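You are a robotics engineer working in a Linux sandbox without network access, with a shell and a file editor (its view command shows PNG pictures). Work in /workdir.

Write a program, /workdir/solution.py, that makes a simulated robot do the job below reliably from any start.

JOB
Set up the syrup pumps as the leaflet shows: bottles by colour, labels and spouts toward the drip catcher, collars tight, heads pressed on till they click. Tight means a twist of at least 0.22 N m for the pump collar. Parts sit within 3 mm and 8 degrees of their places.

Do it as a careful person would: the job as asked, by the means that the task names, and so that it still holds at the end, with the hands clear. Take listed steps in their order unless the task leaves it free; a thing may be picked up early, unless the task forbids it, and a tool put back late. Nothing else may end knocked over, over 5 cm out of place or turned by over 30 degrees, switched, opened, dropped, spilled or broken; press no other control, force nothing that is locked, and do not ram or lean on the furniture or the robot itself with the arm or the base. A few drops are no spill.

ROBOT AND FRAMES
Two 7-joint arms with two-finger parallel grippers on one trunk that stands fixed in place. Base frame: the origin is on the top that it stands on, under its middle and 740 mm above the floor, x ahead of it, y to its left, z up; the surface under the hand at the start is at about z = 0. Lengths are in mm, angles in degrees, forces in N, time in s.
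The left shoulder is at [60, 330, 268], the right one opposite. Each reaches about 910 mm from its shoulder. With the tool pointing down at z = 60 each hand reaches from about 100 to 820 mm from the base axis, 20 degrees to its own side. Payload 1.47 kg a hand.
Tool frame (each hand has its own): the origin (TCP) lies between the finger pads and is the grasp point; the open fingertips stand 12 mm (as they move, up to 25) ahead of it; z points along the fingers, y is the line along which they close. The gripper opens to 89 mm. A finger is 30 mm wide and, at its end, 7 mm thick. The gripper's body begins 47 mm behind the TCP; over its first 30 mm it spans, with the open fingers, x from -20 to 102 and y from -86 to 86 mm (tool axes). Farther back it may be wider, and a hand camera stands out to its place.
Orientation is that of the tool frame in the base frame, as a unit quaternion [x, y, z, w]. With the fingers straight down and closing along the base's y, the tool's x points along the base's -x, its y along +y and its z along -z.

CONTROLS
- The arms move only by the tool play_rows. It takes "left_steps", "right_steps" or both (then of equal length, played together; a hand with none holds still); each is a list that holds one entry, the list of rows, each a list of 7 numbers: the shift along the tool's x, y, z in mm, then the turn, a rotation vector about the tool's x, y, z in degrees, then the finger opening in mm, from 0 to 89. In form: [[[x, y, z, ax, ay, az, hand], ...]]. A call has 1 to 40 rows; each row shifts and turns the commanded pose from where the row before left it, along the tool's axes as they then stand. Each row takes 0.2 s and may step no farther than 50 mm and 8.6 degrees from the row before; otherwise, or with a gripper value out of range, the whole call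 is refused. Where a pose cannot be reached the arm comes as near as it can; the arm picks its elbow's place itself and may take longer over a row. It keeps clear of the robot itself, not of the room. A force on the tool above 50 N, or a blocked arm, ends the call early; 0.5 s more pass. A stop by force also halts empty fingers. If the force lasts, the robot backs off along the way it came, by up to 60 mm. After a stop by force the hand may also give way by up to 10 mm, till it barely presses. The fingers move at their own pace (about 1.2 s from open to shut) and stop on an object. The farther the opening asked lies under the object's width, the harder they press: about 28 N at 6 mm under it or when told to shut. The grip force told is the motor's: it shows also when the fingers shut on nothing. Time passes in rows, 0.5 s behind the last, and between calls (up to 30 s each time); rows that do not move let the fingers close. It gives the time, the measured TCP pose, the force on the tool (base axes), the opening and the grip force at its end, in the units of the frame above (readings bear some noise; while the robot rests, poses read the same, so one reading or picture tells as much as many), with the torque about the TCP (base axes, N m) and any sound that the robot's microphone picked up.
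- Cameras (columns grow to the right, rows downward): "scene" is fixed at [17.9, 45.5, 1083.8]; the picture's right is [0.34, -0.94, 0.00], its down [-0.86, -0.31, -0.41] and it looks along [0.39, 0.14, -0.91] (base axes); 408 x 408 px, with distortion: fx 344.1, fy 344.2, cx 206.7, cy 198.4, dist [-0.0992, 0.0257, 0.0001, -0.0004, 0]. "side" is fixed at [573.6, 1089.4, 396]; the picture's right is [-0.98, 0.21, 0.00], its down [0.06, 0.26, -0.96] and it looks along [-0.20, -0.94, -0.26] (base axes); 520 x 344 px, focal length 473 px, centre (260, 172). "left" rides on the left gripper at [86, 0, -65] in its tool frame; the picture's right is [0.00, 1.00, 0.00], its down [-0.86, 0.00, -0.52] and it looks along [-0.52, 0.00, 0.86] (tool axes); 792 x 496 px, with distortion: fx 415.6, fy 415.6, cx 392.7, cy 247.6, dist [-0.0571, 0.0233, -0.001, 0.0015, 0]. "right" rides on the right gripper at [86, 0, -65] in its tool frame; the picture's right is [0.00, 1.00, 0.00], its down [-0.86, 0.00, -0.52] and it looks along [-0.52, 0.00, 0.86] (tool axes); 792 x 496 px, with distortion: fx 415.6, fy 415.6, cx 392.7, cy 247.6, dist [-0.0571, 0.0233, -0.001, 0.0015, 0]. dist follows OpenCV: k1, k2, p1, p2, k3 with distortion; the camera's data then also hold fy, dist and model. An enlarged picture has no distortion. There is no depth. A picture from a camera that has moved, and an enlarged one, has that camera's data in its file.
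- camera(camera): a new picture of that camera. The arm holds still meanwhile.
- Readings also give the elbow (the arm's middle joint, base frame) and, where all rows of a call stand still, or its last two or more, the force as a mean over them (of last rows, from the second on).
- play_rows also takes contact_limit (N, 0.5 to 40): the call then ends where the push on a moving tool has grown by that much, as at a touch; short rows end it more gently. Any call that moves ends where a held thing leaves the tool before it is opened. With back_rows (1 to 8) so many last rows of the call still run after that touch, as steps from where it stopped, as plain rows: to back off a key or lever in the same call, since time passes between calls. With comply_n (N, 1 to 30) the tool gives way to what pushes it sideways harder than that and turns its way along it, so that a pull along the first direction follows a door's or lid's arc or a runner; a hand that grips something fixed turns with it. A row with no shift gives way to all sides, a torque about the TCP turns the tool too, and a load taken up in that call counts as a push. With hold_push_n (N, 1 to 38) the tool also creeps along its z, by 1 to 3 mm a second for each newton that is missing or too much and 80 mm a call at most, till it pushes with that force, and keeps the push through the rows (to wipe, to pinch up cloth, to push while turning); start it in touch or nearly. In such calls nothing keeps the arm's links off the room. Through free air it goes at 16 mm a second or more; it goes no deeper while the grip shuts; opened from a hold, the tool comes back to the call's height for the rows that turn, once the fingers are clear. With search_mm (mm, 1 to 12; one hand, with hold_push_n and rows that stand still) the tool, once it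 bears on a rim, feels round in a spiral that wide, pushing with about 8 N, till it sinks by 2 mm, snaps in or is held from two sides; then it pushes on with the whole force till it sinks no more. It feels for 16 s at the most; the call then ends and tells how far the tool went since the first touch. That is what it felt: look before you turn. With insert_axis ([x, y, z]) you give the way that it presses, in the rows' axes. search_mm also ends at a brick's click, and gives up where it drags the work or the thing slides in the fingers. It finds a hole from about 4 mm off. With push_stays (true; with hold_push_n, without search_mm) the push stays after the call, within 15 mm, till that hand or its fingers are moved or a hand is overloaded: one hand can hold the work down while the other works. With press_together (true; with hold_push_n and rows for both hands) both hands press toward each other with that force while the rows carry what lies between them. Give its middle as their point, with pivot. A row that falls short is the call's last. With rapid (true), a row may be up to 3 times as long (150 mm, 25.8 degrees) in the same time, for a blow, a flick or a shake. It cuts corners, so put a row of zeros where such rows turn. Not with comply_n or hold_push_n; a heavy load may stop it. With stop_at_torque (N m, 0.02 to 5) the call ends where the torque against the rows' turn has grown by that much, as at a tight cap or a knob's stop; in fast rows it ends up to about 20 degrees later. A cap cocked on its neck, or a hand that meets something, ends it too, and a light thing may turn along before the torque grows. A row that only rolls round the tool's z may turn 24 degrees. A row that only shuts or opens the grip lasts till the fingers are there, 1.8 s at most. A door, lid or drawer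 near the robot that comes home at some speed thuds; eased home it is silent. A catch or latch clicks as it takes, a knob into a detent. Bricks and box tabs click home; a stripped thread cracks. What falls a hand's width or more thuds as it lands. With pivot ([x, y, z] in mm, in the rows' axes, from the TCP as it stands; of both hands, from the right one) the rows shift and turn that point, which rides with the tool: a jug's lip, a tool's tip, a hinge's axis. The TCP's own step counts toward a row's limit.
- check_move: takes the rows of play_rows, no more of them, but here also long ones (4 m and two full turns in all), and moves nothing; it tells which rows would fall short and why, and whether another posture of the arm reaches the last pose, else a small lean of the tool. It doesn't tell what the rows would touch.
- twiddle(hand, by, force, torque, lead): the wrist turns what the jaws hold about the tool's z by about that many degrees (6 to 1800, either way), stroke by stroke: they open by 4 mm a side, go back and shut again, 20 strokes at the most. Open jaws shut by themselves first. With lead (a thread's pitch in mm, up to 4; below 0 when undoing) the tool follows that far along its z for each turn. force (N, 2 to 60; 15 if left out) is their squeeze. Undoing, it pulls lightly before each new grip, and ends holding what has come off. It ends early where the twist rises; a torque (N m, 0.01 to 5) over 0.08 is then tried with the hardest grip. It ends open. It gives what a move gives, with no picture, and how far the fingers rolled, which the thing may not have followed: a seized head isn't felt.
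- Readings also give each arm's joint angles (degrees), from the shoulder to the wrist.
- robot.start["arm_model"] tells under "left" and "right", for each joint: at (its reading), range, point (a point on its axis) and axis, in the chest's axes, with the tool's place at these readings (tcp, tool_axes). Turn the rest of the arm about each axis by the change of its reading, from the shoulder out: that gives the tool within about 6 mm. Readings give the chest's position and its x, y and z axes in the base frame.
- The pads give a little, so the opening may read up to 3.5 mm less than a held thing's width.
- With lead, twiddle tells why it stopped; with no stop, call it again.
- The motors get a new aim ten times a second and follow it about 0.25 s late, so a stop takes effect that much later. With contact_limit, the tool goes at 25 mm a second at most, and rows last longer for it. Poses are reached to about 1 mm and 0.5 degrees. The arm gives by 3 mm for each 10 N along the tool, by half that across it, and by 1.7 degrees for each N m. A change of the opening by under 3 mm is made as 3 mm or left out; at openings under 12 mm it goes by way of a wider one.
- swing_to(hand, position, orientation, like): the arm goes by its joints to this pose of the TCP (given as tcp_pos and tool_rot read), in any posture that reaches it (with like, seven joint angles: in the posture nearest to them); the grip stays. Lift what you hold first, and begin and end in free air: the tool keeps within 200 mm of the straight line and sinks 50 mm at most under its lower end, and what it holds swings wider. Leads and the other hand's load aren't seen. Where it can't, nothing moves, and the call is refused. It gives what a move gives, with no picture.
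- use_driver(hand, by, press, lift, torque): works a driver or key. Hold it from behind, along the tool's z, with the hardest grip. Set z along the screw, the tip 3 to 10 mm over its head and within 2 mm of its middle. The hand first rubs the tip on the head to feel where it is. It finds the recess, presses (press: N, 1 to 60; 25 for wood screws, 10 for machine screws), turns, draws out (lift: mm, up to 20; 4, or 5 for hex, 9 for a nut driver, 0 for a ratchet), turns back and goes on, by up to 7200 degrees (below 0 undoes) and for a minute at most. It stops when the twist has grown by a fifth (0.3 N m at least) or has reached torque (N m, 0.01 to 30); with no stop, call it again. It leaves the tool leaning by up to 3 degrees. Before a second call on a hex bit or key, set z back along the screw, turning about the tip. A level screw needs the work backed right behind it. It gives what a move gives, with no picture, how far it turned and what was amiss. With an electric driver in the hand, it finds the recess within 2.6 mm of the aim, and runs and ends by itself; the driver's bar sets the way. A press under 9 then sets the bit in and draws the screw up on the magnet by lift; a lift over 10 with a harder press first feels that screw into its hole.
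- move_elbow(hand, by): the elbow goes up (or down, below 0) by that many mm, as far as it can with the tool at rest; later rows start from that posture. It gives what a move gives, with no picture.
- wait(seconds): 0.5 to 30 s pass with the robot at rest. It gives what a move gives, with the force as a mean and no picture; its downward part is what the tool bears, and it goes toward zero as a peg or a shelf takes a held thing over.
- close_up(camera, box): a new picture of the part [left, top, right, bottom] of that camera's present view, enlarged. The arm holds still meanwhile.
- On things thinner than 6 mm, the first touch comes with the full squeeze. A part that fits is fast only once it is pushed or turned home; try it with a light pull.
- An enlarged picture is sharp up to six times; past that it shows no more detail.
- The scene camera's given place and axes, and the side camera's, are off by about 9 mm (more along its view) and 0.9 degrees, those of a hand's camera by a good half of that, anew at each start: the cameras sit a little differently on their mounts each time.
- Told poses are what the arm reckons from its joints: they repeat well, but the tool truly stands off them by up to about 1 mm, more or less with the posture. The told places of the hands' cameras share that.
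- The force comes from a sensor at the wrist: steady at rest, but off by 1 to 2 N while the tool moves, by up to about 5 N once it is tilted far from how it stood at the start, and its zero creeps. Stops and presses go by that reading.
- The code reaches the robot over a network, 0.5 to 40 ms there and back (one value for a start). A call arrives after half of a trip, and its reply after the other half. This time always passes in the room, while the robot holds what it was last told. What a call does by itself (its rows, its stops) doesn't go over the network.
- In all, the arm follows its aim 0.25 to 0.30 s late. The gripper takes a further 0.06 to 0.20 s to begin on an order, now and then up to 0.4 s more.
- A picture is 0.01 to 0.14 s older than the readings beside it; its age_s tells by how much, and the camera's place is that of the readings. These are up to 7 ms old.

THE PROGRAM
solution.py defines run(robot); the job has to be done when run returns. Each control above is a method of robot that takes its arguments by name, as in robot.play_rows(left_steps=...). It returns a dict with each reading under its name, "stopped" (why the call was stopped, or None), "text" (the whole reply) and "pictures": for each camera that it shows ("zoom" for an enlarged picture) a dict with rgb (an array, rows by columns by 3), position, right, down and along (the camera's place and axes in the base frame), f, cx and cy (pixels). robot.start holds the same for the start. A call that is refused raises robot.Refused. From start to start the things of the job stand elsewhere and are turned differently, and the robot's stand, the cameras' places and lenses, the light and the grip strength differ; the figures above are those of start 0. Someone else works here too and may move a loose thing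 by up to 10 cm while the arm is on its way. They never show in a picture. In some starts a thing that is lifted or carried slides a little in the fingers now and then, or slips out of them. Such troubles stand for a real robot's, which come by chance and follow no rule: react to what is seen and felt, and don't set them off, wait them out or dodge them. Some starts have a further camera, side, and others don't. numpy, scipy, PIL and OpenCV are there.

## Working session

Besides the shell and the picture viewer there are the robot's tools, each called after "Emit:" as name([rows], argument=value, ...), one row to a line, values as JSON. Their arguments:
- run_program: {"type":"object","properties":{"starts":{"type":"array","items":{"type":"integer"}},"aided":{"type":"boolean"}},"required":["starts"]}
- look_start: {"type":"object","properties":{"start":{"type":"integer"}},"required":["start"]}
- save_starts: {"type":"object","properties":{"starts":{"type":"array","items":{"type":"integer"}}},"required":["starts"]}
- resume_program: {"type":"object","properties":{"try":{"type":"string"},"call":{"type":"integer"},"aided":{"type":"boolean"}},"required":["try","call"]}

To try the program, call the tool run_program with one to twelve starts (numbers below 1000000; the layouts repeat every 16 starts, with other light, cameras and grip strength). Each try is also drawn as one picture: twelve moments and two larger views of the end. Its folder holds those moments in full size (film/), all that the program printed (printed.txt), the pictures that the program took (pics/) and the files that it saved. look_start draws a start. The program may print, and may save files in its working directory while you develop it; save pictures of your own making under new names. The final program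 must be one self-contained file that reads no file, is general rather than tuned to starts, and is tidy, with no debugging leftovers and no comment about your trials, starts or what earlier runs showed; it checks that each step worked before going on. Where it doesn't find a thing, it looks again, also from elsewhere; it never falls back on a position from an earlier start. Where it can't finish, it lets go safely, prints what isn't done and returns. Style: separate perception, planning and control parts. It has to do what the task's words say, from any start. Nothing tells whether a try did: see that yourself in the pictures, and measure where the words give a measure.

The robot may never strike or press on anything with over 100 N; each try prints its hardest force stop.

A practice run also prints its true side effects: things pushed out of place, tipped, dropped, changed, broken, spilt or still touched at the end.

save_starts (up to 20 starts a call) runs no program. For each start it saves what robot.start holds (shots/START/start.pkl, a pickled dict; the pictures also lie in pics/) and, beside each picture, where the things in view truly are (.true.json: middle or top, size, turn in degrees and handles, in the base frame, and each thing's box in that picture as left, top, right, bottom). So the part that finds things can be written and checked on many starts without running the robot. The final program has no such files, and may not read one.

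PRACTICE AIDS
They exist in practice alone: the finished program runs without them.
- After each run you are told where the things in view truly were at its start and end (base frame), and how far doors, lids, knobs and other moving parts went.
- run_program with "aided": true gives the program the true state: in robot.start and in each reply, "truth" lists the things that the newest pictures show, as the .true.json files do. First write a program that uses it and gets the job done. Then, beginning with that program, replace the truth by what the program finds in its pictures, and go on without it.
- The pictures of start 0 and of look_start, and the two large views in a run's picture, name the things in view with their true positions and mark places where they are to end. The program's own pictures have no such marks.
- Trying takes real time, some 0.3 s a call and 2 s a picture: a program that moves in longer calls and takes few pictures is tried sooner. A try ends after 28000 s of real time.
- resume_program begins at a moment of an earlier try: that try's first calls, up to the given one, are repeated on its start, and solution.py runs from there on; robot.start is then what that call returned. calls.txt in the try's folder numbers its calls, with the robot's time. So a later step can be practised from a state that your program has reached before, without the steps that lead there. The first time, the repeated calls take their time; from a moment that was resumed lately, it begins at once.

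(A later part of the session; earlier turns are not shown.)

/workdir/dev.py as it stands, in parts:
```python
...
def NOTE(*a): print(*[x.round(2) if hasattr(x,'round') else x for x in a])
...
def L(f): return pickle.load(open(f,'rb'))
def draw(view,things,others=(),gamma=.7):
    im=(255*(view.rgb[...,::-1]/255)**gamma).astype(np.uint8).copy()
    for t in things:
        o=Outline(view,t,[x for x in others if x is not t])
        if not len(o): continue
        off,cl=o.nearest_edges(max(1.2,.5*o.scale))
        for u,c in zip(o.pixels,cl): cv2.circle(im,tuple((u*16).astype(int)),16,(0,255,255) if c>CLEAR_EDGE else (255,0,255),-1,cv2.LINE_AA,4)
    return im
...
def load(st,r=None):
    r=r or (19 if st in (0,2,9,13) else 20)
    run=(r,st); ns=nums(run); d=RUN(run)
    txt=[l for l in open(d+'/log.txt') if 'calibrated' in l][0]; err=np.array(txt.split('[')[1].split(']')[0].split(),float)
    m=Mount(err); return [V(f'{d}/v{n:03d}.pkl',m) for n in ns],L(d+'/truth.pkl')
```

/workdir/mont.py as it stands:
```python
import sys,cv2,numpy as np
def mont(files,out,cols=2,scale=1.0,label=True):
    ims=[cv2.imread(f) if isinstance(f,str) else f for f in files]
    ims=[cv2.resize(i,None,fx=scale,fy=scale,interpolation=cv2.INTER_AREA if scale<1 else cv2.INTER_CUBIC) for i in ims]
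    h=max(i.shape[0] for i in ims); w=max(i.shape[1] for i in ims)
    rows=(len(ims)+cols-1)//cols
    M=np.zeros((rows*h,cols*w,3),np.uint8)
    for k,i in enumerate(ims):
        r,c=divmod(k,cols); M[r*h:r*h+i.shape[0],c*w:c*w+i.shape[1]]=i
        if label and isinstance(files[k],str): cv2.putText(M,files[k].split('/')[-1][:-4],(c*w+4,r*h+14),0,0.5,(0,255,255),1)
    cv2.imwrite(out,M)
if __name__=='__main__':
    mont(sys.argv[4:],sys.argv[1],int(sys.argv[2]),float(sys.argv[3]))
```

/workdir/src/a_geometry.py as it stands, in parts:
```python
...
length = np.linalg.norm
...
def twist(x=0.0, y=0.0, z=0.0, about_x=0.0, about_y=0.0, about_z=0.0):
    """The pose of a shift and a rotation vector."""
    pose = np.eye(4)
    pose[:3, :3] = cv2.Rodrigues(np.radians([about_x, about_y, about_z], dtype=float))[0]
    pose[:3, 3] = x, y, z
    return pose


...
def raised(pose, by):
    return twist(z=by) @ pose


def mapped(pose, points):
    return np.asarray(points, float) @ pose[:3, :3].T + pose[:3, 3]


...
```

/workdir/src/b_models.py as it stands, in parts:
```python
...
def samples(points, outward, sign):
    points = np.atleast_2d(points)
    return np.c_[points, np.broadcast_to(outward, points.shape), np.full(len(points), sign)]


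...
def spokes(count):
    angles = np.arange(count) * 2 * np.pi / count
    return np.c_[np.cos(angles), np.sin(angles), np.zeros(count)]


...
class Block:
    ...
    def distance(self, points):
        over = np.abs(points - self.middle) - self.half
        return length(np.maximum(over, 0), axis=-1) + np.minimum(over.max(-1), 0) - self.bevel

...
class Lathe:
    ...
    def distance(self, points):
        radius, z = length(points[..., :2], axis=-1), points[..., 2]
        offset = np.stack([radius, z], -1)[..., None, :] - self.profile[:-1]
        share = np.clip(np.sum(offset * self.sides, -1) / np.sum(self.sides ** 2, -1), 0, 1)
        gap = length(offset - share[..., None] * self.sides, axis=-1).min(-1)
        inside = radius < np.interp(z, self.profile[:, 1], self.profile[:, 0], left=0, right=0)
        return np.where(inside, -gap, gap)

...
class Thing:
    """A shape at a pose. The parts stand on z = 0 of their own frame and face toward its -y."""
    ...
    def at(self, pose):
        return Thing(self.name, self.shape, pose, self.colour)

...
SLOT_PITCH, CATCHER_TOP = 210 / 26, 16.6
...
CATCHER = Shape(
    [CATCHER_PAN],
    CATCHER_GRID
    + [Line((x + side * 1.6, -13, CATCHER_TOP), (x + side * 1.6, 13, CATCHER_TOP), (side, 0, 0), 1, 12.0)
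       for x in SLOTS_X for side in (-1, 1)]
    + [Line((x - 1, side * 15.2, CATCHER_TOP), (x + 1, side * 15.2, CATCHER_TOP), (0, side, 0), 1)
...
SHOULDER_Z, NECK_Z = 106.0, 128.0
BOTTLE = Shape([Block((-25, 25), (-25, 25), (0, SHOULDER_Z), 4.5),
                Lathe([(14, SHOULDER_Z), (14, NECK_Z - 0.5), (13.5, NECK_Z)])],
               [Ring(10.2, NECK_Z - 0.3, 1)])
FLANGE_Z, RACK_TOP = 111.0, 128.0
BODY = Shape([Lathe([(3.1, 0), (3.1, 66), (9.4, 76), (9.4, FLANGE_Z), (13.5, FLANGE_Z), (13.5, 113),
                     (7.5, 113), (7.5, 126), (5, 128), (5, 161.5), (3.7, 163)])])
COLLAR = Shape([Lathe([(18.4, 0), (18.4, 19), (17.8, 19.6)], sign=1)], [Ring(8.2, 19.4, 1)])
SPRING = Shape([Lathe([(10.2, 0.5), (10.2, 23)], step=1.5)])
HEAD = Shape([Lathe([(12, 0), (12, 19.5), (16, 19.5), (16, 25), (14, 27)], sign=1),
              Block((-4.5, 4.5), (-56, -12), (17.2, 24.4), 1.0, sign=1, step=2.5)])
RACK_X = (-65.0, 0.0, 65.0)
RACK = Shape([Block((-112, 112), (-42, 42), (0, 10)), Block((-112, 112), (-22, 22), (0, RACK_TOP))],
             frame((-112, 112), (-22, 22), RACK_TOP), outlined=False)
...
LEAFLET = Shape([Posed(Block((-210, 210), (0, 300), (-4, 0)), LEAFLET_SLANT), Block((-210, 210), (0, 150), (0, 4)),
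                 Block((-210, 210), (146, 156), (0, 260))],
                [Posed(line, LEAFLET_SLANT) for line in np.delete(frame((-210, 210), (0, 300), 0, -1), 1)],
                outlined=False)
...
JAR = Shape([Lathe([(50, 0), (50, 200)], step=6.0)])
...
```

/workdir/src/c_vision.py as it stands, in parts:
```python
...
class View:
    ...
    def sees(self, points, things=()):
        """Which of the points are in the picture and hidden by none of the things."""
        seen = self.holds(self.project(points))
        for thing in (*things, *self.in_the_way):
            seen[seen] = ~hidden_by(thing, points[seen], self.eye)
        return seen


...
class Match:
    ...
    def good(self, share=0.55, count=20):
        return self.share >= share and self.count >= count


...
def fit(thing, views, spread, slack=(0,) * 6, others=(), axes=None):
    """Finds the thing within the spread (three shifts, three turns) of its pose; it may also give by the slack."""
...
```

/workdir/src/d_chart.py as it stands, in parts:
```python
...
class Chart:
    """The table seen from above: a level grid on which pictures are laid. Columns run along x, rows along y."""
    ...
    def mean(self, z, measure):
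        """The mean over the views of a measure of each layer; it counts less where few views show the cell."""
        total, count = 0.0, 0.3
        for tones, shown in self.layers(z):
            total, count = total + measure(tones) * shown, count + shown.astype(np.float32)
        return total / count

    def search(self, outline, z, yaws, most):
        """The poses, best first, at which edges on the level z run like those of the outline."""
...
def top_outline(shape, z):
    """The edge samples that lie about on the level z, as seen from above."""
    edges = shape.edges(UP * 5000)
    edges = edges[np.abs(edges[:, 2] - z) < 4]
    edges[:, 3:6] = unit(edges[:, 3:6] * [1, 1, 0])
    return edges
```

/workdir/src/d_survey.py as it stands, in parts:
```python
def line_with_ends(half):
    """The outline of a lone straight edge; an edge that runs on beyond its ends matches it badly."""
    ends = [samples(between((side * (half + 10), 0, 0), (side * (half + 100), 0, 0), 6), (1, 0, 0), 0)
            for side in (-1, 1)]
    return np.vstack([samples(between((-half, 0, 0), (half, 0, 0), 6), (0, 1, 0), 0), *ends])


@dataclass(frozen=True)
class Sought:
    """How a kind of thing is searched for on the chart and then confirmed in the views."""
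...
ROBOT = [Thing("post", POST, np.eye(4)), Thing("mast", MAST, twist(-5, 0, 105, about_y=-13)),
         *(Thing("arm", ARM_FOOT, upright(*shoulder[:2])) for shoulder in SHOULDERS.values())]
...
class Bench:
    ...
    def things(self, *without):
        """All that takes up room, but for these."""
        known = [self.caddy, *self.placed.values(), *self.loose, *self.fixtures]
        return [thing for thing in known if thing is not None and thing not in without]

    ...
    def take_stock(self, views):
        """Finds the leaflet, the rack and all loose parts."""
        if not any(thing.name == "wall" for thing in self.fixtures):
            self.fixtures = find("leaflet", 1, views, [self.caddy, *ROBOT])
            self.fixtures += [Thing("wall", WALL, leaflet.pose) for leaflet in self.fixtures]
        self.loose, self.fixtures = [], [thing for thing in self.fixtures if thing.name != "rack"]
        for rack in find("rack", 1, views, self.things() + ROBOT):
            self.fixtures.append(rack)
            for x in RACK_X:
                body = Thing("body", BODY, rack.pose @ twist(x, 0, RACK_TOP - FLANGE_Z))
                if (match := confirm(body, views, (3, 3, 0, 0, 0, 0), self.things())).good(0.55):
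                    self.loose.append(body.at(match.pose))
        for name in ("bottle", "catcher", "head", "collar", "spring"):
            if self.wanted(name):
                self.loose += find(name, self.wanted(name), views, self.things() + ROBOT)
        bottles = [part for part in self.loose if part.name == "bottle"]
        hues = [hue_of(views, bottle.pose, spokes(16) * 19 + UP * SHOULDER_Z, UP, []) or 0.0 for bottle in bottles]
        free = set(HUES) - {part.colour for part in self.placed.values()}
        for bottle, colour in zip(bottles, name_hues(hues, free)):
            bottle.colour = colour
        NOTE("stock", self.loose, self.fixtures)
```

View /workdir/v/m.png

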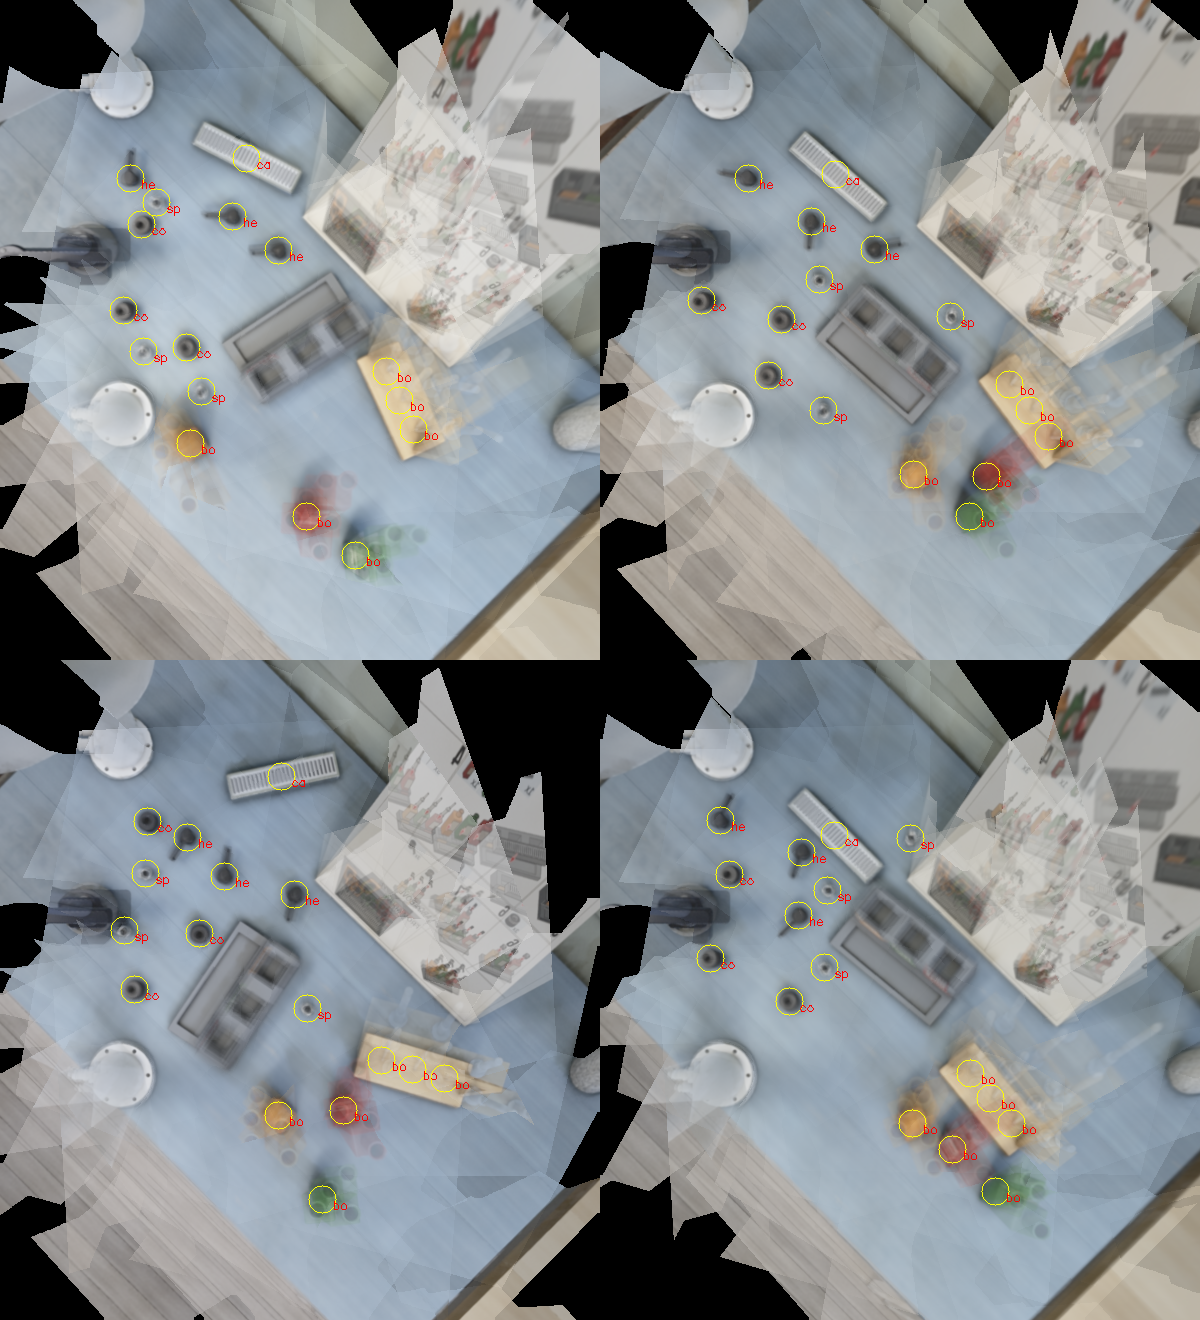

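```bash
cd /workdir && python3 - <<'E'
s=open('src/d_survey.py').read()
a=s.index('@dataclass(frozen=True)\nclass Sought'); b=s.index('HUES = ')
s=s[:a]+'''def turns(*angles):
    return tuple(twist(about_z=angle) for angle in angles)


@dataclass(frozen=True)
class Sought:
    """How a kind of thing is searched for on the chart and then confirmed in the views."""
    shape: Shape
    level: float
    step: float             # of the chart
    yaws: tuple             # tried on the chart
    spread: tuple           # tried in the views
    share: float            # of its edge samples that must show there
    guesses: tuple = turns(0)   # poses that the chart cannot tell apart

    @property
    def outline(self):
        return line_with_ends(210) if self.shape is LEAFLET else top_outline(self.shape, self.level)


SOUGHT = {
    "leaflet": Sought(LEAFLET, 5.0, 4.0, range(0, 180, 2), (25, 6, 0, 0, 0, 1.5), 0.82, turns(0, 180)),
    "jar": Sought(JAR, 0.0, 4.0, (0,), (8, 8, 0, 0, 0, 0), 0.6),
    "rack": Sought(RACK, RACK_TOP, 4.0, range(0, 180, 3), (6, 5, 0, 0, 0, 3), 0.55),
    "bottle": Sought(BOTTLE, NECK_Z - 1, 1.5, (0,), (2, 2, 0, 0, 0, 17), 0.5, turns(0, 30, 60)),
    "catcher": Sought(CATCHER, CATCHER_TOP, 2.5, range(0, 180, 3), (3.5, 3, 0, 0, 0, 2.5), 0.55,
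                      tuple(twist(x=slots * SLOT_PITCH) for slots in (0, -1, 1))),
    "head": Sought(HEAD, 25.0, 2.0, range(0, 360, 10), (3, 3, 0, 0, 0, 8), 0.5),
    "collar": Sought(COLLAR, 19.4, 1.5, (0,), (2, 2, 0, 0, 0, 0), 0.55),
    "spring": Sought(SPRING, 21.0, 1.5, (0,), (2, 2, 0, 0, 0, 0), 0.5),
}


def best_views(views, thing, others, most):
    """The views that show the thing best: much of it, and from near by."""
    points = mapped(thing.pose, thing.shape.points[::max(1, len(thing.shape.points) // 40)])
    points = points[points[:, 2] >= np.median(points[:, 2])]
    worth = np.array([view.sees(points, others).mean() ** 2 / length(view.eye - thing.middle) for view in views])
    return [views[index] for index in np.argsort(-worth)[:most] if worth[index] > 0]


def confirm(thing, views, spread, others, guesses=turns(0)):
    """The thing's best match near its pose, in the views that show it best."""
    near = best_views(views, thing, others, 4)
    return max((fit(thing.at(thing.pose @ guess), near, spread, others=others) for guess in guesses),
               key=lambda match: match.share)


def overlaps(thing, others):
    """Whether the thing would stand in the room that another takes up."""
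    points = mapped(thing.pose, (thing.shape.points + thing.shape.middle) / 2)
    return any(other.distance(points).min() < 0 for other in others
               if length(other.middle - thing.middle) < other.shape.radius + thing.shape.radius)


def find(name, count, views, others, foot=0.0):
    """Up to so many things of a kind that stand at the foot's height, clear of the others."""
    sought, matches, found = SOUGHT[name], [], []
    for pose in Chart(views, sought.step).search(sought.outline, foot + sought.level, sought.yaws, 24):
        thing = Thing(name, sought.shape, raised(pose, foot))
        if not overlaps(thing, others):
            matches.append(confirm(thing, views, sought.spread, others, sought.guesses))
        if len(matches) >= count + 2 and sum(match.good(sought.share) for match in matches) >= count:
            break
    NOTE(name, [round(match.share, 2) for match in matches])
    for match in sorted(matches, key=lambda match: -match.share):
        thing = Thing(name, sought.shape, match.pose)
        if len(found) < count and match.good(sought.share) and not overlaps(thing, others + found):
            found.append(thing)
    return found


def bodies_in(rack, views, others):
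    hung = [Thing("body", BODY, rack.pose @ twist(x, 0, RACK_TOP - FLANGE_Z)) for x in RACK_X]
    matches = [confirm(body, views, (3, 3, 0, 0, 0, 0), [rack, *others]) for body in hung]
    NOTE("bodies", [round(match.share, 2) for match in matches])
    return [body.at(match.pose) for body, match in zip(hung, matches) if match.good(0.55)]


'''+s[b:]
a=s.index('        for rack in find("rack"'); b=s.index('        for name in ("bottle", "catcher"')
s=s[:a]+'''        racks = {rack: bodies_in(rack, views, self.things()) for rack in find("rack", 2, views, self.things() + ROBOT)}
        if racks:
            rack = max(racks, key=lambda rack: len(racks[rack]))
            self.fixtures.append(rack)
            self.loose += racks[rack]
'''+s[b:]
open('src/d_survey.py','w').write(s)
E
cat > x/d6.py <<'E'
import sys; sys.path.insert(0,'/workdir')
from dev import *
for st in (12,5,1,4,6,10,14):
    vs,T=load(st); vs=vs[:-6]; B=L(f'v/bench{st}.pkl')
    if st==10: vs[0].mount.error=np.array([2.4,0.8,-12.8,-0.6,0.3,-0.1])
    t0=time.time();j=find('jar',1,vs,ROBOT); print(st,[t.pose[:2,3] for t in j],time.time()-t0)
    if st in (12,5): print([t.pose[:2,3] for t in find('leaflet',1,vs,ROBOT)+find('catcher',1,vs,ROBOT)])
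E
python3 x/d6.py
```

```text
Traceback (most recent call last):
  File "/workdir/x/d6.py", line 6, in <module>
    t0=time.time();j=find('jar',1,vs,ROBOT); print(st,[t.pose[:2,3] for t in j],time.time()-t0)
                     ~~~~^^^^^^^^^^^^^^^^^^
  File "/workdir/src/d_survey.py", line 68, in find
    for pose in Chart(views, sought.step).search(sought.outline, foot + sought.level, sought.yaws, 24):
                ~~~~~~~~~~~~~~~~~~~~~~~~~~~~~~~~^^^^^^^^^^^^^^^^^^^^^^^^^^^^^^^^^^^^^^^^^^^^^^^^^^^^^^
  File "/workdir/src/d_chart.py", line 43, in search
    half = int(length(outline[:, :2], axis=1).max() / self.step) + 4
               ~~~~~~~~~~~~~~~~~~~~~~~~~~~~~~~~~~^^
ValueError: zero-size array to reduction operation maximum which has no identity
```

```bash
cd /workdir && cat > x/d6.py <<'E'
import sys; sys.path.insert(0,'/workdir')
from dev import *
ims=[]
for st in (12,5,1,4,6,14):
    vs,T=load(st); vs=vs[:-6]
    ring=samples(spokes(40)*50,spokes(40),0)
    c=[p for p in Chart(vs,4.,(-180,-500),(1140,820)).search(ring,0,[0],24)]
    ms=[confirm(Thing('j',JAR,p),vs,(10,10,0,0,0,0),[]) for p in c]
    k=np.argsort([-m.share for m in ms])[:3]; print(st,[(int(i),ms[i].pose[:2,3],round(ms[i].share,2),ms[i].count) for i in k])
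    if st in (12,5): print([t.pose[:2,3] for t in find('leaflet',1,vs,ROBOT)+find('catcher',1,vs,ROBOT)])
    j=[m for m in ms if m.pose[0,3]>900 and m.pose[1,3]<450]
    if j: ims.append(draw(vs[0],[Thing('j',JAR,max(j,key=lambda m:m.share).pose)])[200:,500:])
mont(ims,'v/m.png',4,1)
E
python3 x/d6.py
```

```text
12 [(0, array([988.2, 357. ]), 0.57, 147), (2, array([ 980.2, -114.8]), 0.31, 62), (5, array([  73.5, -329.7]), 0.3, 136)]
leaflet [0.4, 0.59, 0.56, 0.63, 0.3, 0.47, 0.9]
catcher [0.9, 0.22, 0.18]
[array([573.1,  82.9]), array([ 313.9, -183.9])]
5 [(3, array([1048.4,  357. ]), 0.76, 143), (9, array([ 904.9, -242.7]), 0.49, 59), (23, array([ 800.7, -359.6]), 0.4, 57)]
leaflet [0.08, 0.97, 0.64]
catcher [0.91, 0.15, 0.22]
[array([607.5,  92.5]), array([ 296.1, -146.5])]
1 [(3, array([1009. ,  322.7]), 0.76, 153), (13, array([ 867.6, -259. ]), 0.47, 58), (9, array([  61. , -315.6]), 0.36, 202)]
4 [(1, array([1061.3,  356.6]), 0.64, 132), (8, array([1006.9, -243. ]), 0.39, 51), (5, array([  59.9, -317.7]), 0.37, 203)]
6 [(1, array([1058.6,  357.4]), 0.68, 127), (22, array([551.5, -73.5]), 0.38, 377), (10, array([ 54. , 319.1]), 0.34, 283)]
14 [(0, array([1009.8,  322.6]), 0.77, 152), (4, array([ 812.3, -335.3]), 0.5, 56), (13, array([ 873.2, -332.6]), 0.35, 51)]
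```

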